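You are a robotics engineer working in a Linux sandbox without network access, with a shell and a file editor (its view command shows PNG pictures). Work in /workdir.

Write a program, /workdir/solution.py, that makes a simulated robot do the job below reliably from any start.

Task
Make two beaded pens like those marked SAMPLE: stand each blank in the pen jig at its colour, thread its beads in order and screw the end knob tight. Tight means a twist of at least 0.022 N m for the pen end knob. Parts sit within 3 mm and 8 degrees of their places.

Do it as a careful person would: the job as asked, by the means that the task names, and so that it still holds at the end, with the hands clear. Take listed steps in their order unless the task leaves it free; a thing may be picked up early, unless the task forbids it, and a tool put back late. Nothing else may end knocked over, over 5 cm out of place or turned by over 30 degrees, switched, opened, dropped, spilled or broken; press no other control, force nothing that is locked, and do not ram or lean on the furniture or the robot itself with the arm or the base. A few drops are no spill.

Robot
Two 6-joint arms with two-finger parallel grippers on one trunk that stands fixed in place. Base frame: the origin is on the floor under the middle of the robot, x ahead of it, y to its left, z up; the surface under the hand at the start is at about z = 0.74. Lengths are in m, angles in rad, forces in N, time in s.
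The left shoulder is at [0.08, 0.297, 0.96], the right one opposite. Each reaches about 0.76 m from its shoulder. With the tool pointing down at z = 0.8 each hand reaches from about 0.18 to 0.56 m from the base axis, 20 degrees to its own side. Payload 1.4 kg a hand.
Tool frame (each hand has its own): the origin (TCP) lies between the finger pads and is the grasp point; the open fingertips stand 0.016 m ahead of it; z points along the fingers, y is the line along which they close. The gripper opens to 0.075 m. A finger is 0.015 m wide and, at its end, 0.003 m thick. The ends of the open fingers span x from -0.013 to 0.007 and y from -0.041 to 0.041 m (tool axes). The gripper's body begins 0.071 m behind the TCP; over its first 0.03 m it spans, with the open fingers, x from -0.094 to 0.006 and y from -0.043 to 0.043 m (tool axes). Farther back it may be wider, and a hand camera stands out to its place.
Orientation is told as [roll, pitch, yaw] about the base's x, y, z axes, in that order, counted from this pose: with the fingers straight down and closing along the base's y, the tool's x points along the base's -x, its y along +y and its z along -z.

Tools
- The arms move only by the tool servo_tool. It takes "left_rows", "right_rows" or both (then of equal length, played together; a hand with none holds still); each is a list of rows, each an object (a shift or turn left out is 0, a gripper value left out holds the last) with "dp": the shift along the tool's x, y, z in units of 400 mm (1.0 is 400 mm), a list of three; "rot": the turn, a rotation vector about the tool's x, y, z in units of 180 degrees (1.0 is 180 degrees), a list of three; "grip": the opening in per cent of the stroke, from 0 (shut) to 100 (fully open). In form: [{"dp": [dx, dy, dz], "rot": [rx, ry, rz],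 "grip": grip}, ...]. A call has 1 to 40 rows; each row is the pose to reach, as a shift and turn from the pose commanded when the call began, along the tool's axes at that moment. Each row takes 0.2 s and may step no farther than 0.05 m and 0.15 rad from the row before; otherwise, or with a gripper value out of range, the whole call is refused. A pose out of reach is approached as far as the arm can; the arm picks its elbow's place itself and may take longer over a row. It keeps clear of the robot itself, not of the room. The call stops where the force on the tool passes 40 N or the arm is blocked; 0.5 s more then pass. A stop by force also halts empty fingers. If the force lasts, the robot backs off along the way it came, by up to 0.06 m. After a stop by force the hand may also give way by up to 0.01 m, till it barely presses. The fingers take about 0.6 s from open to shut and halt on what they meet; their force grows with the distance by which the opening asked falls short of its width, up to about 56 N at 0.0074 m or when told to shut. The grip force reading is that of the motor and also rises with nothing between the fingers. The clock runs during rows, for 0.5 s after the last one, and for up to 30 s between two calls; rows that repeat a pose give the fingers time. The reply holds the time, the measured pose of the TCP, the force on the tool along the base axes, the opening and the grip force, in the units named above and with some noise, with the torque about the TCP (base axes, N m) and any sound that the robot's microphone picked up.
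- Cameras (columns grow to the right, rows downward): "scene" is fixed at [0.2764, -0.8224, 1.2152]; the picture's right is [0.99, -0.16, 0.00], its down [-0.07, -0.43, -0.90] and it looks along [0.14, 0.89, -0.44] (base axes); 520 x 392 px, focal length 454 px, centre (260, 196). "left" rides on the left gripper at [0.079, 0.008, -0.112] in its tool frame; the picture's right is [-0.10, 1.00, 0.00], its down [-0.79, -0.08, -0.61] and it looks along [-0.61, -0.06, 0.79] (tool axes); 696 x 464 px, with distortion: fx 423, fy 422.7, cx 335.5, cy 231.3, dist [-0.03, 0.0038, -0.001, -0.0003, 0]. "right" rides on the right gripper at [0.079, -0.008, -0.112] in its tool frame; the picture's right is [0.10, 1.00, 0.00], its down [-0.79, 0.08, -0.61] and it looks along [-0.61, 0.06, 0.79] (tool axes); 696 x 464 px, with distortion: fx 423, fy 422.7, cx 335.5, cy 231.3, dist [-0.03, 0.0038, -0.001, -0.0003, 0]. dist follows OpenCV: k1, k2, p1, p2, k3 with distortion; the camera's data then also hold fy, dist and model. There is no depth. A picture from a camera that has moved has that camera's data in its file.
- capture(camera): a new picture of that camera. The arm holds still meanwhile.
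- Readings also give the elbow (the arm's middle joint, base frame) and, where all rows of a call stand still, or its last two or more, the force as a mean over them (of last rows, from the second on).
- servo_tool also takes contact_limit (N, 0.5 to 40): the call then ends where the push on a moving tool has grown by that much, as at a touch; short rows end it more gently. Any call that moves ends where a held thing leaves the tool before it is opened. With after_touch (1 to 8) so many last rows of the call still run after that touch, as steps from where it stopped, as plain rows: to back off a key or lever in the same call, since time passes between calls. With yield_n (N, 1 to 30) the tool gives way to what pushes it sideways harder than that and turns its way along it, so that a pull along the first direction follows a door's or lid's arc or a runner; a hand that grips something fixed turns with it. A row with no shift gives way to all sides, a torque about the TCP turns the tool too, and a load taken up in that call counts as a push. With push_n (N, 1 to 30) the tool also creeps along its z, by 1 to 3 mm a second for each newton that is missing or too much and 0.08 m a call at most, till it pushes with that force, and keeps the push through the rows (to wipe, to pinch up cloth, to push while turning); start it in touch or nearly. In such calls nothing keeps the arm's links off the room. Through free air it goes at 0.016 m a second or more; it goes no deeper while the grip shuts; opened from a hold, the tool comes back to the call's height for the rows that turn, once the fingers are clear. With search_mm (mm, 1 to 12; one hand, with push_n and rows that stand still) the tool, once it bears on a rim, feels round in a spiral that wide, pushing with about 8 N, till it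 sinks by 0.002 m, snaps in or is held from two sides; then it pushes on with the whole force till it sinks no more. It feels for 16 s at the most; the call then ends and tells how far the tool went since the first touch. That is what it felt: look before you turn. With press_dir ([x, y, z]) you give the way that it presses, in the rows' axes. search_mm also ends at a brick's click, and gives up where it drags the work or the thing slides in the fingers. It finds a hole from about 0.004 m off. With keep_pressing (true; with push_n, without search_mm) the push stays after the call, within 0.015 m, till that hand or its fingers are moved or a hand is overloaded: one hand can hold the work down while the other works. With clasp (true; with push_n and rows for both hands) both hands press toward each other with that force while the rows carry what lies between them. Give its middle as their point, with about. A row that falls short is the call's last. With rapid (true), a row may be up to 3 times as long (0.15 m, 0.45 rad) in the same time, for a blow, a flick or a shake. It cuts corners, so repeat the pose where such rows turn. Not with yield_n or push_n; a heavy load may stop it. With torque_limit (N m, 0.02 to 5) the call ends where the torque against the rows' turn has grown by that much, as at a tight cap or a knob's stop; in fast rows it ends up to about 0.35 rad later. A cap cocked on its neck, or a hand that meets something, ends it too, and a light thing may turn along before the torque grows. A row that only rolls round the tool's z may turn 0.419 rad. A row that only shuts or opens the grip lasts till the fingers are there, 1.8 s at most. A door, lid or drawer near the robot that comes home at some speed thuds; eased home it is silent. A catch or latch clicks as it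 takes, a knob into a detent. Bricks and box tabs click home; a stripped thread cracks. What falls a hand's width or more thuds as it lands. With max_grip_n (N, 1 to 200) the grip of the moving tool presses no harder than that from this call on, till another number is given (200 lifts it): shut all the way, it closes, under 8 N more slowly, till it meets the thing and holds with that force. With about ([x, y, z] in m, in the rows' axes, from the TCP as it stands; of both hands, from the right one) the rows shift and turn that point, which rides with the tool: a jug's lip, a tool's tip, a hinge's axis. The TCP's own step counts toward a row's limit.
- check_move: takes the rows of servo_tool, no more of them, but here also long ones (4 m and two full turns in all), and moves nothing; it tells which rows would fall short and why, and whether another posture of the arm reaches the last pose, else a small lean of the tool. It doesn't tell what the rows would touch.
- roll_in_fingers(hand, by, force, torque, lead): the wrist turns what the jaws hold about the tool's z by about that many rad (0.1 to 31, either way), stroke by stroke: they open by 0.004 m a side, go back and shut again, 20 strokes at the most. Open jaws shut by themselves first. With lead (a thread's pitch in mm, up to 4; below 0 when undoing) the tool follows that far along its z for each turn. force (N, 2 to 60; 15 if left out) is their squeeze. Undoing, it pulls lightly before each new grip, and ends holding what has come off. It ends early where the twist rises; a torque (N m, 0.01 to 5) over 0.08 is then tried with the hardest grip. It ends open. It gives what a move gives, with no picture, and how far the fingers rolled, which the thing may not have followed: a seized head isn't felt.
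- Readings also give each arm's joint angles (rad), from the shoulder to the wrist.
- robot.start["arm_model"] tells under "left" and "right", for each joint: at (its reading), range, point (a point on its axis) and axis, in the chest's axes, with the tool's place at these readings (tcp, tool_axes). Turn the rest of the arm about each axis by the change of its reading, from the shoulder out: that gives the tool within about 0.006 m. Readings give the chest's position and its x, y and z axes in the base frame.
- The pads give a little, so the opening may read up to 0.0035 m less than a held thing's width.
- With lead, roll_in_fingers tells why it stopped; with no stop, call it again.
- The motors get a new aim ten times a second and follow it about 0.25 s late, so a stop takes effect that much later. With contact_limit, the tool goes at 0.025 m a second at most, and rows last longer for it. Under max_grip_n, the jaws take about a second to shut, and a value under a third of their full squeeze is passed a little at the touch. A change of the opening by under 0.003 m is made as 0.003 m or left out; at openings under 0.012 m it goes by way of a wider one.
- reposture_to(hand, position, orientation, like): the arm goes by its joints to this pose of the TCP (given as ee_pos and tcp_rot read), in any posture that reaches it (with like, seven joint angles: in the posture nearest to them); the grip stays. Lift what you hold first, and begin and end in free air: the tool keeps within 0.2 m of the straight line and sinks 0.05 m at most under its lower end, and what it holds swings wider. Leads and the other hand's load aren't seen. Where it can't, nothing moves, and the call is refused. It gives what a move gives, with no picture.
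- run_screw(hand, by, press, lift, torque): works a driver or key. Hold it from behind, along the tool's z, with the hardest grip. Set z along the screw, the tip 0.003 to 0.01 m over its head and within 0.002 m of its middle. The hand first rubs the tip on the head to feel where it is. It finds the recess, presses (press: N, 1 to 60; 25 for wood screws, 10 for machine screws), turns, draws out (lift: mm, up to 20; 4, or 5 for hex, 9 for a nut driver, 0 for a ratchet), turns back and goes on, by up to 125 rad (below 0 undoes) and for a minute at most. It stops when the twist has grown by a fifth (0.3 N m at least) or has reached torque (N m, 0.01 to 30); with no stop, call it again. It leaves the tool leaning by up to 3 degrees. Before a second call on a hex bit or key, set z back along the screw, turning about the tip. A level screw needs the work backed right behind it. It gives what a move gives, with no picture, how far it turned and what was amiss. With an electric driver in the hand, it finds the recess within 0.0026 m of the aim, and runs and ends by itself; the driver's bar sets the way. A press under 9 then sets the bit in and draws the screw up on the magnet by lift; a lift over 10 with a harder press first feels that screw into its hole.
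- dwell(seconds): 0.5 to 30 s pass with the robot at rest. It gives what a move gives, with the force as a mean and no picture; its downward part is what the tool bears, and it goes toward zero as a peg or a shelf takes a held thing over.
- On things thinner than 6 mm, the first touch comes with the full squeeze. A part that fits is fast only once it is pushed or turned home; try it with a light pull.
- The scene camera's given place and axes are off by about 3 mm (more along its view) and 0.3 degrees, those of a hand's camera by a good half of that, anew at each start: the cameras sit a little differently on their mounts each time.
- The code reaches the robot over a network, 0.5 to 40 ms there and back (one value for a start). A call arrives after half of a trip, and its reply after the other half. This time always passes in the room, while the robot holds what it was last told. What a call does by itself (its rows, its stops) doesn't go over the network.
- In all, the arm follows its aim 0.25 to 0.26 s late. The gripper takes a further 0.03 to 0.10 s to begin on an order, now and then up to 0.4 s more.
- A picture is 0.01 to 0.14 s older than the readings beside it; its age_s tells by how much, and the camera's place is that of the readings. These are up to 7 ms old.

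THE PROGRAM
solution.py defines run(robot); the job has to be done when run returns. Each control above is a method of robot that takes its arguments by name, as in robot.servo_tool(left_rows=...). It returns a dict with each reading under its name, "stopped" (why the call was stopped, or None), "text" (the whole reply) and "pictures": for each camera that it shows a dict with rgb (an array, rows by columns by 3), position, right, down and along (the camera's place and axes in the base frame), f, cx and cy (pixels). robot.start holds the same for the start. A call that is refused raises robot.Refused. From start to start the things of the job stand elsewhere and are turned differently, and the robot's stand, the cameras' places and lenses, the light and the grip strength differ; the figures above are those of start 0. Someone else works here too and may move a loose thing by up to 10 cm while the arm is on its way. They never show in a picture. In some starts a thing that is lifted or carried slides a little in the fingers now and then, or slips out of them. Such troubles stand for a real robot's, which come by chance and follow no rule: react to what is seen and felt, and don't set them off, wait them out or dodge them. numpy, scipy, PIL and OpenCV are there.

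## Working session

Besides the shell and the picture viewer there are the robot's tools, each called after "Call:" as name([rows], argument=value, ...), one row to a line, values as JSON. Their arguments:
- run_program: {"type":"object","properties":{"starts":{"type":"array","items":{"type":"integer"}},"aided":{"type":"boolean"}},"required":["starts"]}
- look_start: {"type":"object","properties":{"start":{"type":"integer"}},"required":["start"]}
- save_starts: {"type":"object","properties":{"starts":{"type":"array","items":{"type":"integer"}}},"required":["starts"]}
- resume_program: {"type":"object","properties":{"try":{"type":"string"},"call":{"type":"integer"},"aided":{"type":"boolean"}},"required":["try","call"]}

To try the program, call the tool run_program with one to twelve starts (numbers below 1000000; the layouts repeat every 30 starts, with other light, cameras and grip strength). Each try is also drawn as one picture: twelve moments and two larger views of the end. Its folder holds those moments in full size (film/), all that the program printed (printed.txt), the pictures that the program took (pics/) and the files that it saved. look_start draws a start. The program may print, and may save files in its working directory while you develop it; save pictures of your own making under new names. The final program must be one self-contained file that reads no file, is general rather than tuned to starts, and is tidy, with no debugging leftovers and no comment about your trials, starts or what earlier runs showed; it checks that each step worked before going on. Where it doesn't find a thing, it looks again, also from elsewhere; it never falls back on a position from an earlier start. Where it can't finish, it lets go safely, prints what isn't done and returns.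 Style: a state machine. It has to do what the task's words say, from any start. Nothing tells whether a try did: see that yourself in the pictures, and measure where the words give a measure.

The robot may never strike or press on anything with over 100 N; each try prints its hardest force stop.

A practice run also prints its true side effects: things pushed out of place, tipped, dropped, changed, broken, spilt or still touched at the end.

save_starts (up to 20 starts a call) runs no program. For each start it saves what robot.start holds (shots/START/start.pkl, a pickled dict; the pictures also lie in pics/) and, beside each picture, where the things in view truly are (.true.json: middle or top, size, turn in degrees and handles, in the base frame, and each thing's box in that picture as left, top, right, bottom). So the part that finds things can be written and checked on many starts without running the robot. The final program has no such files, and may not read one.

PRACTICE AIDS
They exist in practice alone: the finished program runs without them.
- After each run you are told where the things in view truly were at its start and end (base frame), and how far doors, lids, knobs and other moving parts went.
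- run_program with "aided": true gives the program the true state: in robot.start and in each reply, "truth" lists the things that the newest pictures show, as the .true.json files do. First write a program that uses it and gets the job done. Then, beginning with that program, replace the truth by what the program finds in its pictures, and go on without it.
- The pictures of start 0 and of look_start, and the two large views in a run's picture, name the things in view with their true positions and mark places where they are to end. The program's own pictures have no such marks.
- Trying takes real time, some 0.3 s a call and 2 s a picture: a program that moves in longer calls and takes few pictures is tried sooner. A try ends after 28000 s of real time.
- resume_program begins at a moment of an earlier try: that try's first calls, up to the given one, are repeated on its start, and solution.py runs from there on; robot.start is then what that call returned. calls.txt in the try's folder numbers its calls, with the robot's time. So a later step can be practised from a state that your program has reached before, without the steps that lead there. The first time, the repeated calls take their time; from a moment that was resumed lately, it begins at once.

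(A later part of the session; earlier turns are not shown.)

```bash
cd /workdir && cat src/30_rig.py src/40_calib.py
```

```text
# ---------------------------------------------------------------- pictures and motion

class View:
    """A picture, the pose of its camera and where the hands were."""

    def __init__(self, picture, name, hands):
        self.name = name
        self.rgb = np.asarray(picture['rgb'])
        self.focal = np.array([picture['f'], picture.get('fy', picture['f'])])
        self.centre = np.array([picture['cx'], picture['cy']])
        self.dist = np.array(picture.get('dist', np.zeros(5)), float)
        axes = Rotation.from_matrix(np.array([picture[k] for k in ('right', 'down', 'along')]).T).as_matrix()
        self.camera = Pose(np.array(picture['position'], float), axes)
        self.arms = {h.name: (h.read.copy(), h.lag, h.gap) for h in hands}
        self.tools = {}
        self.place(hands)

    def place(self, hands):
        """Work out the true poses of the tools and of the camera from the calibration."""
        for hand in hands:
            q, lag, gap = self.arms[hand.name]
            self.tools[hand.name] = (hand.pose_at(q, lag), gap)
            if hand.name == self.name:
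                self.camera = self.tools[hand.name][0] @ hand.mount
                self.gain = hand.gain

    def shift(self, shift):
        tool, gap = self.tools[self.name]
        self.camera, self.tools[self.name] = self.camera.shifted(shift), (tool.shifted(shift), gap)

    def balanced(self):
        """The picture with the colour cast taken out, so that the table is a grey of 100."""
        return np.minimum(self.rgb * self.gain.astype(np.float32), np.float32(255 * self.gain.min()))

    def project(self, points):
        local = self.camera.local(points)
        xy = np.clip(local[..., :2] / np.maximum(local[..., 2:], 5 * MM), -2, 2)
        x, y = xy[..., 0], xy[..., 1]
        k1, k2, p1, p2, _ = self.dist
        r2 = x * x + y * y
        radial = 1 + k1 * r2 + k2 * r2 * r2
        bent = np.stack([x * radial + 2 * p1 * x * y + p2 * (r2 + 2 * x * x),
                         y * radial + p1 * (r2 + 2 * y * y) + 2 * p2 * x * y], -1)
        return bent * self.focal + self.centre

    def sight(self, pixels):
        """Unit directions of pixels in the camera's axes."""
        pixels = np.asarray(pixels, float)
        xy = cv2.undistortPoints(((pixels - self.centre) / self.focal).reshape(-1, 1, 2), np.eye(3), self.dist)
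        xy = xy.reshape(pixels.shape)
        return unit(np.concatenate([xy, np.ones_like(xy[..., :1])], -1))

    def rays(self, pixels):
        return self.sight(pixels) @ self.camera.R.T

    def at_height(self, pixels, z):
        rays = self.rays(pixels)
        return self.camera.p + rays * ((z - self.camera.p[2]) / np.minimum(rays[..., 2:], -1e-3))

    def scale(self, point):
        """Pixels per metre at a point."""
        return self.focal[0] / max(self.camera.local(point)[2], 0.01)

    def inside(self, pixels, border=0):
        size = np.array(self.rgb.shape[1::-1])
        return ((pixels >= border) & (pixels <= size - 1 - border)).all(-1)

    def mask(self, solids, grow=0):
        """The pixels that these convex solids, each given by its corners, cover."""
        mask = np.zeros(self.rgb.shape[:2], np.uint8)
        for corners in solids:
            if (self.camera.local(corners)[:, 2] > 0.01).all():
                hull = cv2.convexHull(self.project(corners).astype(np.float32))
                cv2.fillConvexPoly(mask, np.int32(np.round(hull * 16)), 1, shift=4)
        if grow:
            mask = cv2.dilate(mask, cv2.getStructuringElement(cv2.MORPH_ELLIPSE, (2 * grow + 1,) * 2))
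        return mask > 0

    def cover(self, grow=0, but=()):
        """The pixels that the grippers hide, but for some fingers, each given as its hand's name and its side."""
        solids = []
        for name, (tool, gap) in self.tools.items():
            own = [finger_corners(gap, sign, i, i + 2) for sign in (-1, 1) if (name, sign) not in but
                   for i in range(len(FINGER_SECTIONS) - 1)]
            own.append(np.array(list(itertools.product((-0.094, 0.009), (-0.05, 0.05), (-0.06, -0.09)))))
            if name != self.name:
                own.append(np.array(list(itertools.product((-0.075, -0.013), (-0.03, 0.03), (-0.09, -0.24)))))
            solids += [tool.apply(corners) for corners in own]
        return self.mask(solids, grow)

    def table_colour(self):
        """The usual colour of the table in this picture; None where it shows too little of it."""
        pixels = np.moveaxis(np.mgrid[4:self.rgb.shape[1]:8, 4:self.rgb.shape[0]:8], 0, -1).reshape(-1, 2)
        x, y, _ = self.at_height(pixels, TABLE).T
        pixels = pixels[(x > 0.24) & (x < 0.74) & (abs(y) < 0.55) & ~self.cover(6)[pixels[:, 1], pixels[:, 0]]]
        return np.median(self.rgb[pixels[:, 1], pixels[:, 0]], 0) + 0.5 if len(pixels) > 100 else None


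class Rig:
    """Sends joint paths to the robot as tool rows and keeps track of its readings."""

    def __init__(self, robot):
        self.robot = robot
        chest = np.array([0.0, 0.0, round(robot.start['chest position'][2], 2)])
        self.hands = [Hand('left', chest), Hand('right', chest)]
        self.left, self.right = self.hands
        self.note(robot.start)
        for hand in self.hands:
            hand.told = hand.read.copy()

    def other(self, hand):
        return self.right if hand is self.left else self.left

    def note(self, reply):
        self.reply = reply
        for hand in self.hands:
            R = Rotation.from_euler('xyz', reply[f'{hand.name}_tcp_rot']).as_matrix() @ FINGERS_DOWN
            pose = Pose(np.array(reply[f'{hand.name}_ee_pos'], float), R)
            q = np.array(reply[f'{hand.name}_joint angles'], float)[[0, 1, 3, 4, 5, 6]]
            tool, points, axes = hand.chain(q)
            jacobian = np.vstack([np.cross(axes, tool.p - points).T / 0.15, axes.T / 0.7, np.eye(6)])
            q += np.linalg.lstsq(jacobian, np.r_[(pose.p - tool.p) / 0.15, rot_log(R @ tool.R.T) / 0.7, np.zeros(6)],
                                 rcond=None)[0]
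            if hand.read is not None:
                hand.lag = float(np.clip(hand.lag + (q[0] - hand.read[0]) / JOINT_PLAY[0], -1, 1))
            hand.read = q
            hand.gap = reply[f'{hand.name}_finger_gap']

    def look(self, name):
        return View(self.robot.capture(camera=name)['pictures'][name], name, self.hands)

    def send(self, paths, gaps=None, **options):
        """Play joint paths of equal length, one row a waypoint. Returns why the robot stopped, if it did."""
        length = len(next(iter(paths.values())))
        for first in range(0, length, 40):
            rows = {}
            for hand, path in paths.items():
                origin = hand.chain(hand.told)[0].inverse()
                steps = [origin @ hand.chain(q)[0] for q in path[first:first + 40]]
                grip = {'grip': float(np.clip(100 * gaps[hand] / FULL_GAP, 0, 100))} if gaps and hand in gaps else {}
                rows[f'{hand.name}_rows'] = [{'dp': (s.p / 0.4).tolist(), 'rot': (rot_log(s.R) / math.pi).tolist(), **grip}
                                             for s in steps]
            self.note(self.robot.servo_tool(**rows, **options))
            stopped = self.reply['stopped']
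            for hand, path in paths.items():
                played = [hand.told] + path[first:first + 40]
                if not stopped:
                    hand.told = played[-1].copy()
                else:
                    hand.told = hand.read.copy() if 'measured' in stopped else self.progress(hand, played)
            if stopped:
                return stopped
        return None

    @staticmethod
    def progress(hand, path):
        """The point of a joint path at which a stopped hand stands."""
        fine = np.concatenate([np.linspace(a, b, 25) for a, b in zip(path, path[1:])])
        here = hand.chain(hand.read)[0].p
        return min(fine, key=lambda q: norm(hand.chain(q)[0].p - here) + 0.01 * norm(q - hand.read))

    @staticmethod
    def sweep(hand, start, end, step=0.035):
        """Waypoints on the straight joint path, each within a row's reach of the one before."""
        count = 1
        while True:
            path = list(np.linspace(start, end, count + 1))
            tools = [hand.chain(q)[0] for q in path]
            excess = max(max(norm(b.p - a.p) / step, norm(rot_log(a.R.T @ b.R)) / 0.135)
                         for a, b in zip(tools, tools[1:]))
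            if excess <= 1:
                return path[1:]
            count = max(count + 1, int(count * excess))

    def move_together(self, targets, gaps=None):
        paths = {hand: self.sweep(hand, hand.told, q) for hand, q in targets.items()}
        length = max(map(len, paths.values()))
        return self.send({hand: list(np.linspace(hand.told, q, length + 1)[1:]) for hand, q in targets.items()}, gaps)

    def route(self, hand, goal, space, gap, detours=0):
        """Corners of a joint path to goal that keeps clear of the solids and of the other arm; None if there is none.

        With detours, so many random poses near both ends are tried as well, and the way may be narrower."""
        other = self.other(hand)
        theirs = other.spheres(other.told, other.gap, loaded=True)

        def room(q):
            spheres = hand.spheres(q, gap, loaded=True)
            return min(space.clearance(spheres), separation(spheres, theirs) - 0.008)

        ends = [(hand.pose_at(q), room(q)) for q in (hand.told, goal)]
        margin = 0.012 if detours else 0.02

        def free(a, b):
            for q in self.sweep(hand, a, b, 0.008):
                tcp = hand.pose_at(q).p
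                if room(q) < min(margin, *(left - MM + 10 * margin * norm(tcp - end.p) for end, left in ends)):
                    return False
            return True

        corners = [hand.told, goal, hand.rest, hand.solve(Pose(np.array([0.4, 0.25 * hand.side, 1.05]), attitude(0, 0.8)))]
        poses = [end.shifted(rise * UP - back * unit(level(end.p - hand.base)))
                 for (end, _), rise, back in itertools.product(ends, (0, 0.05, 0.12, 0.23), (0, 0.06, 0.14)) if rise + back]
        poses += [Pose(end.p + 0.06 * noise[:3] + 0.03 * UP, end.R @ rot_exp(0.15 * noise[3:]))
                  for end, _ in ends for noise in np.random.default_rng(0).normal(size=(detours, 6))]
        corners += [q for q in map(hand.joints_for, poses) if q is not None and room(q) > 0.008]
        places = np.array([np.r_[hand.pose_at(q).p, 0.1 * q] for q in corners])
        cost = cdist(places, places) + 0.05
        checked = set()
        while True:
            before = shortest_path(cost, indices=0, return_predecessors=True)[1]
            if before[1] < 0:
                return None
            way = [1]
            while way[0]:
                way.insert(0, before[way[0]])
            legs = [leg for leg in zip(way, way[1:]) if leg not in checked]
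            blocked = next((leg for leg in legs if not free(corners[leg[0]], corners[leg[1]]) or checked.add(leg)), None)
            if blocked is None:
                return [corners[k] for k in way[1:]]
            cost[blocked] = cost[blocked[::-1]] = np.inf

    def travel(self, hand, goal, space, gap=None):
        widest = max(hand.gap, gap or 0)
        corners = self.route(hand, goal, space, widest) or self.route(hand, goal, space, widest, 60)
        if corners is None:
            raise Setback(f'no free way for the {hand.name} hand')
        path = []
        for start, end in zip([hand.told] + corners, corners):
            path += self.sweep(hand, start, end) + [end]
        stopped = self.send({hand: path}, None if gap is None else {hand: gap})
        if stopped:
            raise Setback(f'the {hand.name} hand was stopped: {stopped}')

    def line(self, hand, start, end, step):
        """Joint waypoints that take the tool straight from one pose to another."""
        count = max(1, math.ceil(max(norm(end.p - start.p) / step, norm(rot_log(start.R.T @ end.R)) / 0.1)))
        return [hand.reach(start.toward(end, t)) for t in np.linspace(0, 1, count + 1)[1:]]

    def glide(self, hand, *poses, step=0.01, gap=None, **options):
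        path = []
        for start, end in zip((hand.aim,) + poses, poses):
            path += self.line(hand, start, end, step)
        return self.send({hand: path}, None if gap is None else {hand: gap}, **options)

    def settle(self, hand, goal, tolerance, hop=0.016, tries=8):
        """Come down on goal again and again, aiming off by what friction took, till the tool stands there."""
        target, above = hand.reach(goal), hand.reach(goal.shifted(hop * UP))
        bias = np.zeros(6)
        for attempt in range(tries):
            path = self.sweep(hand, hand.told, above + bias) + list(np.linspace(above, target, 3) + bias)
            if self.send({hand: path}):
                raise Setback(f'the {hand.name} hand was stopped')
            miss = hand.pose.apply(GRIP) - goal.apply(GRIP)
            if norm(miss * [1, 1, 0.35]) < tolerance * (1 + 0.15 * attempt):
                break
            bias -= (0.8 if attempt < 2 else 0.5) * (hand.read - target)

    def grip(self, hand, gap, **options):
        self.send({hand: [hand.told]}, {hand: gap}, **options)

    def viewpoints(self, hand, target, space, merit, ranges, slopes, other_at=()):
        """Joint angles from which the hand's camera sees target, the best by merit(sight line, range) first, if it has any.

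        They leave room for the other hand at all the poses other_at, and look past it at the first of these."""
        other = self.other(hand)
        theirs = [other.spheres(q, other.gap) for q in map(other.reach, other_at)] or [other.spheres(other.told, other.gap)]
        apart = space.distances(np.r_[target, 0.004][None])[0] > 0
        options = []
        for bearing, slope, reach in itertools.product(np.arange(0, 360, 12) * DEG, slopes, ranges):
            sight = attitude(bearing, math.pi / 2 - slope)
            worth = merit(sight[:, 2], reach)
            if worth is None:
                continue
            for dip, lean in itertools.product((0.15, -0.08, -0.3), (0, -0.45, 0.45)):
                R = sight @ rot_z(lean) @ rot_y(dip - math.asin(hand.mount.R[0, 2]))
                pose = Pose(target - reach * sight[:, 2] - R @ hand.mount.p, R)
                q = hand.solve(pose)
                if q is not None and hand.freedom(q) > 0.12:
                    options.append((worth - 0.1 * (abs(lean) + abs(dip)) - 0.03 * norm(q - hand.told), pose, sight[:, 2], reach))
        for _, pose, sight, reach in sorted(options, key=lambda option: -option[0]):
            q = hand.joints_for(pose)
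            if q is None:
                continue
            spheres = hand.spheres(q, FULL_GAP)
            beam = np.array([(*(target - d * sight), 0.004 + 0.03 * d) for d in np.arange(0.01, reach, 0.006)])
            if (space.clearance(spheres) > 0.015 and (space.distances(beam)[:, apart] > 0).all() and separation(beam, theirs[0]) > 0
                    and all(separation(spheres, each) > 0.025 for each in theirs)):
                yield q

# ---------------------------------------------------------------- self-calibration

# Survey poses of the left hand, mirrored for the right: x, y, z, yaw, pitch, roll (degrees).
SURVEY = [(0.27, 0.37, 0.92, 10, -22, 0), (0.41, 0.40, 0.93, 15, -8, 0), (0.50, 0.36, 1.00, -10, 12, 8),
          (0.38, 0.42, 0.95, -40, 5, -12), (0.45, 0.24, 0.99, -60, 27, -8), (0.54, 0.19, 1.02, -20, 28, 0),
          (0.45, 0.15, 1.02, -15, 35, 12), (0.41, 0.10, 0.97, 5, 0, -14), (0.34, 0.10, 0.91, -30, -12, 0),
          (0.24, 0.12, 0.91, -20, -18, 5), (0.31, 0.12, 0.86, -30, 25, 10), (0.35, 0.20, 0.88, -75, 20, 0),
          (0.36, 0.17, 0.95, -15, 48, -10), (0.29, 0.29, 0.90, 20, 12, 10)]
ARM_SPREAD = np.r_[np.array([0.45, 0.4, 0.4, 2.5, 1.5, 3.0]) * DEG, [1.0 * MM] * 3]    # joint offsets and shift


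def sample(image, pixels):
    """Bilinear values of a float image at an array of pixel positions."""
    shape = pixels.shape[:-1]
    grid = pixels.reshape(-1, shape[-1], 2).astype(np.float32)
    parts = [cv2.remap(image, grid[i:i + 30000], None, cv2.INTER_LINEAR, borderMode=cv2.BORDER_REPLICATE)
             for i in range(0, len(grid), 30000)]
    return np.concatenate(parts).reshape(shape + image.shape[2:])


def fit_gain(hand, views):
    colours = [colour for colour in (view.table_colour() for view in views) if colour is not None]
    hand.gain = 100 / np.median(colours, 0)


def fit_mount(hand, views):
    """Shift the camera on its mount till the model's fingertips cover those in its pictures."""
    grey = np.mean([np.log(v.rgb.mean(2) + 10) for v in views], 0).astype(np.float32)
    grey = cv2.GaussianBlur(grey, (0, 0), 0.8)
    view = views[0]
    (_, back, front, thick), (z1, back1, front1, thick1) = FINGER_SECTIONS[:2]
    edges = [((back1, 0, z1), (back, 0, FINGER_TIP), 14), ((back, 0, FINGER_TIP), (front, 0, FINGER_TIP), 8),
             ((front, 0, FINGER_TIP), (front, thick, FINGER_TIP), 8),
             ((front, thick, FINGER_TIP), (front1, thick1, z1), 16)]
    tool, gap = view.tools[hand.name]
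    points, normals = [], []
    for sign, (a, b, count) in itertools.product((-1, 1), edges):
        line = (np.linspace(a, b, count + 2)[1:-1] + [0, gap / 2, 0]) * [1, sign, 1]
        along = unit(np.diff(view.project(tool.apply(line[[0, -1]])), axis=0)[0])
        points.append(tool.apply(line))
        normals += [sign * np.array([along[1], -along[0]])] * count
    points, normals = np.vstack(points), np.array(normals)
    best = np.zeros(3)
    for step, reach in ((0.5 * MM, 10), (0.12 * MM, 5)):
        shifts = best + step * np.array(list(itertools.product(range(-reach, reach + 1), repeat=3)))
        pixels = view.project(points - (shifts @ tool.R.T)[:, None])
        contrast = sample(grey, pixels + normals) - sample(grey, pixels - normals)
        best = shifts[np.argmax(np.tanh(contrast / 0.6).mean(1) - 0.002 * (norm(shifts) / MM) ** 2 / 4)]
    hand.mount = hand.mount.shifted(best)


def match_views(views):
    """Pairs of sight lines that show the same feature: first view, second view, and both directions."""
    sift = cv2.SIFT_create(700, contrastThreshold=0.02, enable_precise_upscale=True)
    features = []
    for view in views:
        free = np.uint8(~view.cover(10))
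        points, codes = sift.detectAndCompute(cv2.cvtColor(view.rgb, cv2.COLOR_RGB2GRAY), free)
        keep = [i for i, point in enumerate(points) if point.size < 14]
        features.append((view.sight([points[i].pt for i in keep]), np.sqrt(codes[keep] / codes[keep].sum(1)[:, None]))
                        if len(keep) > 10 else None)
    pairs = []
    for i, j in itertools.combinations([k for k, f in enumerate(features) if f], 2):
        likeness = features[i][1] @ features[j][1].T
        best = likeness.argmax(1)
        second, first = np.sqrt(np.maximum(2 - 2 * np.partition(likeness, -2, axis=1)[:, -2:], 0)).T
        good = np.flatnonzero((first < 0.75 * second) & (first < 0.4) & (likeness.argmax(0)[best] == np.arange(len(best))))
        good = good[np.argsort(first[good])][:60]
        pairs += [(i, j, *features[i][0][k], *features[j][0][best[k]]) for k in good]
    pairs = np.array(pairs).reshape(-1, 8)
    return pairs[:, 0].astype(int), pairs[:, 1].astype(int), pairs[:, 2:5], pairs[:, 5:]


def fit_offsets(hands, views):
    """Find the joints' zero offsets that make all sight lines to common features meet.

    Returns the share of the matches that the fit explains and their number."""
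    i, j, sight_i, sight_j = match_views(views)
    owner = [[hand.name for hand in hands].index(view.name) for view in views]
    wobble = np.array([0.08, 0.04, 0.04, 0.06, 0.06, 0.08]) * DEG
    spread = np.r_[ARM_SPREAD, ARM_SPREAD, np.tile(wobble, len(views))]
    x = np.zeros(len(spread))
    for tolerance in np.r_[np.geomspace(0.08, 0.0015, 18), [0.0015] * 4]:
        places, axes, moves = [], [], np.zeros((len(views), 6, len(x)))
        anchors = []
        for hand, own in zip(hands, (x[:9], x[9:18])):
            # The readings of an arm are nearly true at the spot of the table that lies ahead of its shoulder.
            spot = Pose(np.array([0.48, 0.3 * hand.side, TABLE]), FINGERS_DOWN)
            hand.offsets = own[:6].copy()
            tool, points, joints = hand.chain(hand.true_joints(hand.solve(spot)))
            hand.shift = spot.p - tool.p + own[6:]
            anchors.append(np.c_[-np.cross(joints, tool.p - points).T, np.eye(3)])
        for n, (view, k) in enumerate(zip(views, owner)):
            own = slice(18 + 6 * n, 24 + 6 * n)
            tool, points, joints = hands[k].chain(hands[k].true_joints(*view.arms[view.name][:2]) + x[own])
            camera = tool @ hands[k].mount
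            places.append(camera.p + hands[k].shift)
            axes.append(camera.R)
            moves[n, :, own] = moves[n, :, 9 * k:9 * k + 6] = np.vstack([joints.T, np.cross(joints, camera.p - points).T])
            moves[n, 3:, 9 * k:9 * k + 9] += anchors[k]
        places, axes = np.array(places), np.array(axes)
        a, b = np.einsum('nij,nj->ni', axes[i], sight_i), np.einsum('nij,nj->ni', axes[j], sight_j)
        base = places[j] - places[i]
        normal = np.cross(a, b)
        range_a = (np.cross(base, b) * normal).sum(1) / (norm(normal) ** 2 + 1e-9)
        range_b = (np.cross(base, a) * normal).sum(1) / (norm(normal) ** 2 + 1e-9)
        size = np.hypot(norm(np.cross(base, a)), norm(np.cross(base, b))) + 1e-6
        miss = (base * normal).sum(1) / size
        sound = (np.minimum(range_a, range_b) > 0.06) & (places[i, 2] + range_a * a[:, 2] > TABLE - 0.02 - 3 * tolerance)
        weight = sound / (1 + (miss / tolerance) ** 2) / tolerance
        flat = miss[:, None] / size[:, None]
        by_base = normal - flat * (2 * base - a * (a * base).sum(1)[:, None] - b * (b * base).sum(1)[:, None])
        by_i = np.c_[np.cross(a, np.cross(b, base) + flat * base * (a * base).sum(1)[:, None]), -by_base]
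        by_j = np.c_[np.cross(b, np.cross(base, a) + flat * base * (b * base).sum(1)[:, None]), by_base]
        rows = (np.einsum('nk,nkm->nm', by_i, moves[i]) + np.einsum('nk,nkm->nm', by_j, moves[j])) * (weight / size)[:, None]
        x -= np.linalg.solve(0.3 * rows.T @ rows + np.diag(spread ** -2), 0.3 * rows.T @ (weight * miss) + x / spread ** 2)
    for view in views:
        view.place(hands)
    explained = sound & (abs(miss) < 0.003)
    return explained.mean(), explained.sum()


def calibrate(hands, views):
    for hand in hands:
        fit_mount(hand, [view for view in views if view.name == hand.name])
    share, count = fit_offsets(hands, views)
    if share < 0.18 or count < 250:
        raise Setback('the pictures do not fit together')
    for hand in hands:
        fit_gain(hand, [view for view in views if view.name == hand.name])
    for view in views:
        view.place(hands)
```

```bash
cd /workdir && cat src/50_parts.py src/75_look.py
```

```text
# ---------------------------------------------------------------- parts and their outlines

@dataclass(frozen=True)
class Colour:
    """A range of hue (degrees), saturation and brightness (the table has 100)."""
    hue: float
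    spread: float
    pale: float
    vivid: float = 2.0
    dark: float = 22.0
    bright: float = 999.0
    bleaches: bool = False      # in strong light it shows as white

    def likeness(self, hsv):
        off = abs((hsv[..., 0] - self.hue + 180) % 360 - 180)
        terms = [(self.spread - off) / (0.4 * self.spread), (hsv[..., 1] - self.pale) / (0.03 + 0.25 * abs(self.pale)),
                 (self.vivid - hsv[..., 1]) / 0.06, (hsv[..., 2] - self.dark) / (1 + 0.25 * self.dark),
                 (self.bright - hsv[..., 2]) / (0.3 * self.bright)]
        glare = [(hsv[..., 2] - 135) / 30, (0.2 - hsv[..., 1]) / 0.06]
        return np.maximum(np.clip(terms, 0, 1).prod(0), self.bleaches * np.clip(glare, 0, 1).prod(0)).astype(np.float32)


class Contrast:
    """Stands in for the colour of a colourless part in a hand: lighter than the fingers and unlike the wall behind."""

    @staticmethod
    def likeness(hsv):
        fingers, wall = np.percentile(hsv[..., 2], (15, 70)) + 1
        terms = [(hsv[..., 2] / fingers - 1.4) / 0.4, (abs(hsv[..., 2] / wall - 1) - 0.04) / 0.1]
        return cv2.morphologyEx(np.clip(terms, 0, 1).prod(0).astype(np.float32), cv2.MORPH_OPEN, np.ones((5, 5)))


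def lathe(*profile):
    """Points of a solid of revolution from pairs of radius and height in mm."""
    turns = np.arange(18) * 20 * DEG
    return np.array([(r * math.cos(a), r * math.sin(a), z) for r, z in profile for a in turns]) * [1.008 * MM, 1.008 * MM, MM]


def block(size, bevel):
    corners = np.array(list(itertools.product((-0.5, 0.5), repeat=3)))
    return np.vstack([corners * (np.array(size) - 2 * bevel * (1 - face)) for face in np.eye(3)]) * MM


@dataclass(eq=False)
class Kind:
    """A sort of part: its colour and the points whose hull is its shape, with z along its bore."""
    name: str
    colour: Colour
    points: np.ndarray
    bores: tuple = (-1, 1)      # the ends at which a hole shows
    square: bool = False        # it has to be gripped by opposite faces
    cut: tuple = ()             # the ends at which the shape merely leaves off
    ribbed: bool = False        # it has a ribbed dome
    blank: bool = False
    least: float = 0.55         # a poorer fit than this shows something else

    @property
    def size(self):
        return np.ptp(self.points, axis=0)

    @property
    def middle(self):
        return self.points.min(0) + self.size / 2

    @property
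    def height(self):
        return self.size[2]

    @property
    def radius(self):
        return norm(self.points[:, :2]).max()

    def unsteadiness(self, rotations):
        """From 0 where the part lies on a face or on its side to 1 where it needs something to lean on."""
        up = rotations[:, 2]
        steady = (up ** 4).sum(1) if self.square else up[:, 2] ** 4 + (1 - up[:, 2] ** 2) ** 2
        upside_down = np.maximum(-up[:, 2] - 0.2, 0) * (len(self.bores) == 1)
        return np.sqrt(np.maximum(2 - 2 * steady, 0)) * (self.points is not BALL) * (1 + 2 * self.ribbed) + 10 * upside_down


BALL = lathe(*[(math.sqrt(81 - z * z), z) for z in (-8, -6.2, -3.4, 0, 3.4, 6.2, 8)])
CUBE = block((15, 15, 15), 0.7)
PINK, TEAL = Colour(345, 22, 0.2), Colour(178, 30, 0.2)
WOOD, BRASS = Colour(30, 14, 0.28), Colour(44, 22, 0.16)
WHITE, BLACK, ANY_COLOUR = Colour(0, 999, -1, 0.18, 106), Colour(0, 999, -1, 0.38, 0, 70), Colour(0, 999, -1, dark=-1)
GOLD = Kind('gold spacer', Colour(40, 15, 0.42), lathe((6.6, -4), (8, -2.6), (8, 2.6), (6.6, 4)))
KNOB = Kind('end knob', WHITE, bores=(-1,), ribbed=True, least=0.35,
            points=lathe((6.2, -7.75), (6.9, -7), (6.9, 0.8), (6.2, 3.8), (4.5, 6.1), (2.2, 7.4), (0, 7.75)))
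CREAM = Kind('cream ball', Colour(48, 34, 0.055, 0.34, 65, bleaches=True), BALL)
DAISY = Kind('yellow daisy', Colour(52, 19, 0.24), lathe((9, -5), (10.1, -3.8), (10.1, 3.8), (9, 5)))
BARREL = Kind('white barrel', WHITE, lathe((5, -10.5), (6.6, -6.5), (7.4, -2.2), (7.4, 2.2), (6.6, 6.5), (5, 10.5)))
BEADS = [GOLD, CREAM, DAISY, BARREL,
         Kind('pink ball', Colour(340, 19, 0.2, 0.68), BALL),
         Kind('green ball', Colour(116, 36, 0.2), BALL),
         Kind('blue ball', Colour(218, 24, 0.3), BALL),
         Kind('red book', Colour(0, 14, 0.48), block((17.8, 11.8, 21.8), 0.7), square=True),
         Kind('purple cube', Colour(270, 26, 0.26), CUBE, square=True),
         Kind('orange cube', Colour(24, 12, 0.5), CUBE, square=True)]
LOOKALIKES = [(CREAM, BARREL, KNOB), (GOLD, DAISY)]
# A blank's origin is the middle of its barrel.
BLANK_FOOT, BLANK_COLLAR, BLANK_TIP = -0.049, 0.039, 0.115
BLANKS = {name: Kind(f'{name} blank', colour, lathe((6, -35), (6, 35)), bores=(), blank=True)
          for name, colour in (('pink', PINK), ('teal', TEAL))}
RINGS = {name: Kind(f'{name} ring', colour, lathe((14, 0)), bores=())
         for name, colour in (('pink', Colour(328, 44, 0.08)), ('teal', TEAL))}
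HOLDER = Kind('blank holder', WOOD, block((120, 60, 40), 0), bores=())
BOARD = Kind('bead board', Colour(36, 24, 0.16), block((180, 95, 12), 0), bores=())


def to_hsv(rgb):
    return cv2.cvtColor(np.ascontiguousarray(rgb, np.float32), cv2.COLOR_RGB2HSV)


def blur(image, sigma):
    return cv2.GaussianBlur(image, (0, 0), sigma)


def slopes(image):
    return [cv2.Sobel(image, cv2.CV_32F, *order, scale=0.125) for order in ((1, 0), (0, 1))]


class Patch:
    """The piece of a picture where a part is expected, seen head-on, as evidence for that kind of part."""
    RAYS = np.stack([np.cos(np.arange(48) * 7.5 * DEG), np.sin(np.arange(48) * 7.5 * DEG)], 1).astype(np.float32)
    SIDES = RAYS[np.arange(48) % 3 != 2] @ rot_z(3.75 * DEG)[:2, :2].astype(np.float32)

    def __init__(self, view, pose, kind, hidden, margin=0.012):
        self.kind, self.middle = kind, kind.middle
        self.points = kind.points - self.middle
        point = pose.apply(self.middle)
        ahead = unit(point - view.camera.p)
        right = unit(np.cross(ahead, UP + 0.001))
        self.frame = Pose(view.camera.p, np.array([right, np.cross(ahead, right), ahead]).T)
        self.close = view.scale(point) > 2.4 / MM
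        self.step = max(0.3 * MM, 0.7 / view.scale(point), norm(self.points).max() / 110)
        self.zoom = norm(point - view.camera.p) / self.step
        self.half = int((norm(self.points).max() + margin) / self.step)
        grid = (np.moveaxis(np.mgrid[:2 * self.half + 1, :2 * self.half + 1][::-1], 0, -1) - self.half) * self.step
        pixels = view.project(point + grid @ self.frame.R[:, :2].T)
        self.rgb = sample(view.balanced(), pixels)
        clear = np.float32(view.inside(pixels, 1) & (sample(np.float32(hidden), pixels) < 0.01))
        inner = blur(cv2.erode(clear, np.ones((3, 3))), 1.0) ** 2
        usual = np.median(self.rgb.max(2)[clear > 0]) if clear.any() else 100
        likeness = kind.colour.likeness(to_hsv(blur(self.rgb, 0.7) * (100 / np.clip(usual, 40, 125))))
        shade = np.log(blur(self.rgb, 1.0) + 12)
        light = shade.mean(2, keepdims=True)
        across, down = slopes(np.dstack([light, 1.5 * (shade - light)]))
        xx, yy, xy = (across * across).sum(2), (down * down).sum(2), (across * down).sum(2)
        peak = cv2.dilate(xx + yy, np.ones((5, 5))) + 0.012 ** 2
        self.edges = np.dstack([(xx - yy) / peak, 2 * xy / peak, *(3.6 * s for s in slopes(blur(likeness, 1.3)))]) * inner[..., None]
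        self.grain = blur(self.edges[..., :2], 1.3)
        self.area = np.dstack([blur(likeness * clear, 1.5), clear, light])

    def pixels(self, local):
        return (local[..., :2] / local[..., 2:] * self.zoom + self.half).astype(np.float32)

    def outline(self, centres, axes):
        """For each pose: the middle in the patch, and points and normals around the outline."""
        middle = self.pixels(centres)[:, None]
        corners = self.pixels(centres[:, None] + self.points @ axes.transpose(0, 2, 1)) - middle
        rim = np.take_along_axis(corners, (corners @ self.RAYS.T).argmax(1)[..., None], 1)
        chords = np.roll(rim, -1, 1) - rim
        lengths = norm(chords).astype(float) + 1e-4
        walked = np.cumsum(lengths / lengths.sum(1, keepdims=True))
        wanted = (np.arange(len(rim) * 40) + 0.5) / 40
        k = np.searchsorted(walked, wanted)
        left = (walked[k] - wanted) * np.repeat(lengths.sum(1), 40)
        along = unit(chords.reshape(-1, 2)[k])
        points = (rim + chords).reshape(-1, 2)[k] - left[:, None] * along
        return middle, points.reshape(-1, 40, 2), (along[:, ::-1] * [1, -1]).reshape(-1, 40, 2)

    def colouring(self, centres):
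        """For upright parts at these places: the share of the near side that has their colour, less that beside them."""
        near = -unit(level(self.frame.R[:, 2]))
        radius, height = self.kind.size[:2].mean() / 2, self.kind.height
        face = [0.9 * radius * rot_z(turn) @ near + rise * height * UP
                for turn in np.linspace(-0.8, 0.8, 5) for rise in np.linspace(-0.35, 0.35, 5)]
        beside = [(self.kind.radius + 1.2 * MM) * sign * self.frame.R[:, 0] for sign in (-1, 1)]
        face, beside = (sample(self.area, self.pixels(self.frame.local(centres[:, None] + spots)))[..., 0].mean(1)
                        for spots in (face, beside))
        return face - 0.5 * beside

    @staticmethod
    def across(edges, normal):
        """From 1 where an edge in the picture runs across the normal to -1 where it runs along it."""
        x, y = normal[..., 0], normal[..., 1]
        return (x * x - y * y) * edges[..., 0] + 2 * x * y * edges[..., 1]

    def match(self, positions, rotations):
        """How well the part in each of these poses explains the patch, and how much of its outline is in view."""
        centres, axes = self.frame.local(positions + rotations @ self.middle), self.frame.R.T @ rotations
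        middle, rim, normal = self.outline(centres, axes)
        bore = axes[:, :, 2]
        counts = np.ones(rim.shape[:2])
        for end in self.kind.cut:
            counts *= end * (normal * unit(bore[:, None, :2])).sum(2) < 0.3
        if self.kind.ribbed and self.kind.colour is WHITE:      # where it faces down, bright metal mirrors the table
            counts *= np.clip(0.6 - normal[..., 1], 0.3, 1)
        edges = sample(self.edges, middle + rim)
        contour = self.across(edges, normal) - 0.6 * (normal * edges[..., 2:]).sum(2)
        inside, outside = sample(self.area, middle + 0.65 * rim), sample(self.area, middle + rim + 1.8 * MM / self.step * normal)
        score = ((contour + 0.6 * (inside[..., 0] - outside[..., 0])) * counts).sum(1) / counts.sum(1)
        for end in self.kind.bores:
            mouth = centres + end * self.kind.height / 2 * bore
            facing = np.clip((-end * (bore * unit(mouth)).sum(1) - 0.2) / 0.35, 0, 1)
            ring = self.RAYS[::6] @ axes[:, :, :2].transpose(0, 2, 1)
            hole, land = (sample(self.area, self.pixels(mouth[:, None] + r * ring)) for r in (1.1 * MM, 3.6 * MM))
            dark = np.tanh((land[..., 2] - hole[..., 2].mean(1, keepdims=True)) / 0.25) * land[..., 1] * hole[..., 1]
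            score += 0.5 * facing * (np.sort(dark, 1)[:, :6].mean(1) - 0.25 * hole[..., 1].mean(1))
        if self.kind.ribbed and self.close:
            ring, pole = self.RAYS[::2] @ axes[:, :, :2].transpose(0, 2, 1), bore[:, None]
            for latitude, weight in ((-0.07, 0.5), (0.3, -0.4), (0.55, -0.4), (0.85, -0.4)):     # the dome's edge, then its ribs
                outward = math.cos(latitude) * ring + math.sin(latitude) * pole
                dome = centres[:, None] + 0.7 * MM * pole + 6.9 * MM * outward
                facing = np.maximum(-(outward * unit(dome)).sum(2) - 0.25, 0)
                meridian = unit((pole - math.sin(latitude) * outward)[..., :2])
                grain = self.across(sample(self.grain, self.pixels(dome)), meridian)
                score += weight * (grain * facing).sum(1) / (facing.sum(1) + 1)
        return score, (sample(self.area, middle + rim)[..., 1] * counts).sum(1) / counts.sum(1)


@dataclass
class Fit:
    pose: Pose
    score: float        # the match, less the doubt about the pose
    quality: float      # the match of what is in view
    seen: float         # the share of the outline that is in view


def fit_pose(patches, guesses, spread, turn=(0, 0, 0), doubt=None, rounds=9, keep=4):
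    """Climb from the best guesses to the pose that the patches show.

    spread maps unit noise to a shift, turn scales the noise about the part's own axes, and
    doubt(positions, rotations) is taken off the match."""
    random = np.random.default_rng(0)

    def judge(positions, rotations):
        score, seen = np.mean([patch.match(positions, rotations) for patch in patches], 0)
        return score - (doubt(positions, rotations) if doubt else 0), score, seen

    positions, rotations = np.array([g.p for g in guesses]), np.array([g.R for g in guesses])
    best = np.argsort(-judge(positions, rotations)[0])[:keep]
    positions, rotations = positions[best], rotations[best]
    brood = 120 // len(best)
    for size in np.geomspace(1, 0.07, rounds):
        noise = random.normal(size=(len(best), brood, 6)) * size
        noise[:, 0] = 0
        noise[:, 1::3, 3:] = 0
        positions = (positions[:, None] + noise[..., :3] @ np.transpose(spread)).reshape(-1, 3)
        rotations = np.repeat(rotations, brood, 0) @ Rotation.from_rotvec(noise[..., 3:].reshape(-1, 3) * turn).as_matrix()
        worth, score, seen = judge(positions, rotations)
        best = worth.reshape(-1, brood).argmax(1) + brood * np.arange(len(best))
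        positions, rotations = positions[best], rotations[best]
    k = worth[best].argmax()
    return Fit(Pose(positions[k], rotations[k]), worth[best[k]], score[best[k]] / max(seen[best[k]], 0.35), seen[best[k]])


def forgiving(patches, fit):
    """The same fit, judged with each picture allowed to be a little off."""
    offsets = np.array([(u, v, 0) for u in np.linspace(-2, 2, 9) for v in np.linspace(-2, 2, 9)])
    gains = []
    for patch in patches:
        score = patch.match(fit.pose.p + MM * offsets @ patch.frame.R.T, np.tile(fit.pose.R, (len(offsets), 1, 1)))[0]
        gains.append((score - 0.02 * norm(offsets) ** 2).max() - score[len(offsets) // 2])
    return Fit(fit.pose, fit.score + np.mean(gains), fit.quality + np.mean(gains) / max(fit.seen, 0.35), fit.seen)


def track(patches, prior, reach, turn=(0, 0, 0), trust=0.25, free=np.eye(3)):
    """Fit a pose that is expected within reach of prior, along the columns of free, and within these turns about its own axes."""
    noise = np.random.default_rng(1).normal(size=(400, 6)) * np.linspace(0, 1, 400)[:, None]
    guesses = [Pose(prior.p + free @ n[:3] * reach / 2, prior.R @ rot_exp(n[3:] * turn)) for n in noise]

    def doubt(positions, rotations):
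        shift = norm(positions - prior.p) / (3 * MM)
        twist = (2 - 2 * rotations[:, :, 2] @ prior.R[:, 2]) / (10 * DEG) ** 2
        return trust * (np.log1p(shift ** 2 / 2) + 0.6 * np.log1p(twist / 2))

    return fit_pose(patches, guesses, 1.5 * MM * free, np.minimum(turn, 0.1), doubt, 11)


# ---------------------------------------------------------------- close looks

NO_TURN = np.eye(3)
SIDEWAYS = np.diag([1.0, 1.0, 0.0])


def across(view, point):
    """The two directions in which a picture shows a point move, as columns."""
    return swing(UP, point - view.camera.p) @ SIDEWAYS


def far_finger(view, tool):
    return 1 if tool.local(view.camera.p)[1] < 0 else -1


def register(view, hand, outline):
    """Shift a watching camera till the model of a hand's fingertips covers them. False if they do not show."""
    tool, gap = view.tools[hand.name]
    hidden = view.cover(2, but=[(hand.name, -1), (hand.name, 1)])
    patches = [Patch(view, tool, Kind('fingertip', BLACK, finger_corners(gap, sign, 0, 2), bores=(), cut=(-1,)),
                     hidden | view.mask([outline] * (sign == far_finger(view, tool)), 4), 0.014) for sign in (-1, 1)]
    fit = track(patches, tool, 0.01, trust=0.06, free=across(view, tool.p))
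    view.shift(tool.p - fit.pose.p)
    return fit.score > 0.25


def follow_held(part, hand, views):
    """Fit a part that a hand holds; its pose is given, and corrected, in the tool's axes.

    The hand's own picture comes first and fixes the line on which the part lies. A watching camera tells
    its place on that line, and is shifted by what is left over, so that it measures from the part itself."""
    tool, kind, own = hand.pose, part.kind, views[0]
    pose = tool @ part.pose
    front, side = (dataclasses.replace(kind, colour=colour) if kind.colour is WHITE else kind for colour in (ANY_COLOUR, Contrast))
    turn = (0.02 * kind.blank, 0.02 * kind.blank, 0)
    patches = [Patch(own, pose, front, own.cover(1), 0.011)]

    def or_tilted(fit, free):
        tilted = track(patches, fit.pose, 0.003, (0.2, 0.2, 0), 0.08, free)
        return tilted if tilted.score > fit.score + 0.06 and angle_between(tilted.pose.R[:, 2], fit.pose.R[:, 2]) > 7 * DEG else fit

    fit = or_tilted(track(patches, pose, 0.005, turn, 0.15, across(own, pose.p)), across(own, pose.p))
    pose = fit.pose
    for view in views[1:]:
        hidden = view.cover(1, but=[(hand.name, far_finger(view, tool))])
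        flat, ray = across(view, pose.p), unit(pose.p - own.camera.p)
        offset = track([Patch(view, pose, side, hidden, 0.011)], pose, 0.006, trust=0.08, free=flat).pose.p - pose.p
        slant = flat @ flat.T @ ray
        slide = offset @ slant / (slant @ slant + 0.1)
        slide *= 0.6 * (norm(offset - slide * slant) < 0.0012)
        pose = pose.shifted(slide * ray)
        view.shift(slide * slant - offset)
        patches.append(Patch(view, pose, side, hidden, 0.011))
        pose = or_tilted(track(patches, pose, 0.001, turn, 0.5), np.eye(3)).pose
    part.pose = tool.inverse() @ pose
    return fit


def squared_up(kind, pose):
    """A part's pose in tool axes once the pads have shut on it and turned it flat against them."""
    if kind.points is BALL:
        return pose.shifted([0, -pose.p[1], 0])
    closing = pose.R[1]
    kept = np.eye(3)[abs(closing).argmax()] if kind.square or abs(closing[2]) > 0.7 else np.array([1, 1, 0])
    grip = pose.local(GRIP)[2] * UP * kind.blank
    pose = pose.turned(swing(pose.R @ (closing * kept), [0, 1, 0]), pose.apply(grip))
    return pose.shifted([0, -pose.apply(grip)[1], 0])


def share_in_view(outline, finger, sight):
    """How much of a held part shows beside the finger in front of it, seen along a sight line."""
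    part, cover = (cv2.convexHull(np.float32(points @ swing(UP, sight)[:, :2] / MM)) for points in (outline, finger))
    return 1 - cv2.intersectConvexConvex(part, cover)[0] / cv2.contourArea(part)


def follow_loose(part, views, solids):
    """Fit a resting part again from the pictures of the hand that comes for it."""
    standing = part.kind.blank and part.upright
    kind = stub(part.kind) if standing else part.kind
    patches = patches_of(kind, part.pose.p, views, solids, margin=0.014)
    if not patches:
        raise Setback(f'the {kind.name} is hidden')
    tilt = 0 if part.upright else 0.08
    fit = track(patches, part.pose, 0.008, (tilt, tilt, 0.08 * kind.square), 0.12)
    if fit.quality < kind.least:
        raise Setback(f'the {kind.name} is no longer where it was')
    return fit.pose


def lowered(kind, drop):
    """A kind of part about an origin that lies so far above its middle."""
    return dataclasses.replace(kind, points=kind.points - drop * UP, bores=())


def rod_marks(beads, free):
    """What shows of a pen near the rod's tip, as kinds with their origin at that tip."""
    marks = [Kind('rod', BRASS, lathe((1.5, -length / MM), (1.5, 0)), bores=(), cut=(-1,)) for length in (min(free, 0.03), 0.005)]
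    return marks + [lowered(kind, free + kind.height / 2) for kind in beads[-1:] if free < 0.012]


def find_marks(marks, point, views, in_front=(), free=np.eye(3), reach=0.007):
    """Fit upright shapes that share one origin near a point; in_front are the corners of what may hide them."""
    prior = Pose(point, NO_TURN)
    patches = []
    for view in views:
        hidden = view.cover(1) | view.mask(in_front, 2)
        patches += [Patch(view, prior, kind, hidden, 0.011) for kind in marks]
    return track(patches, prior, reach, trust=0.0006 / reach, free=free)
```

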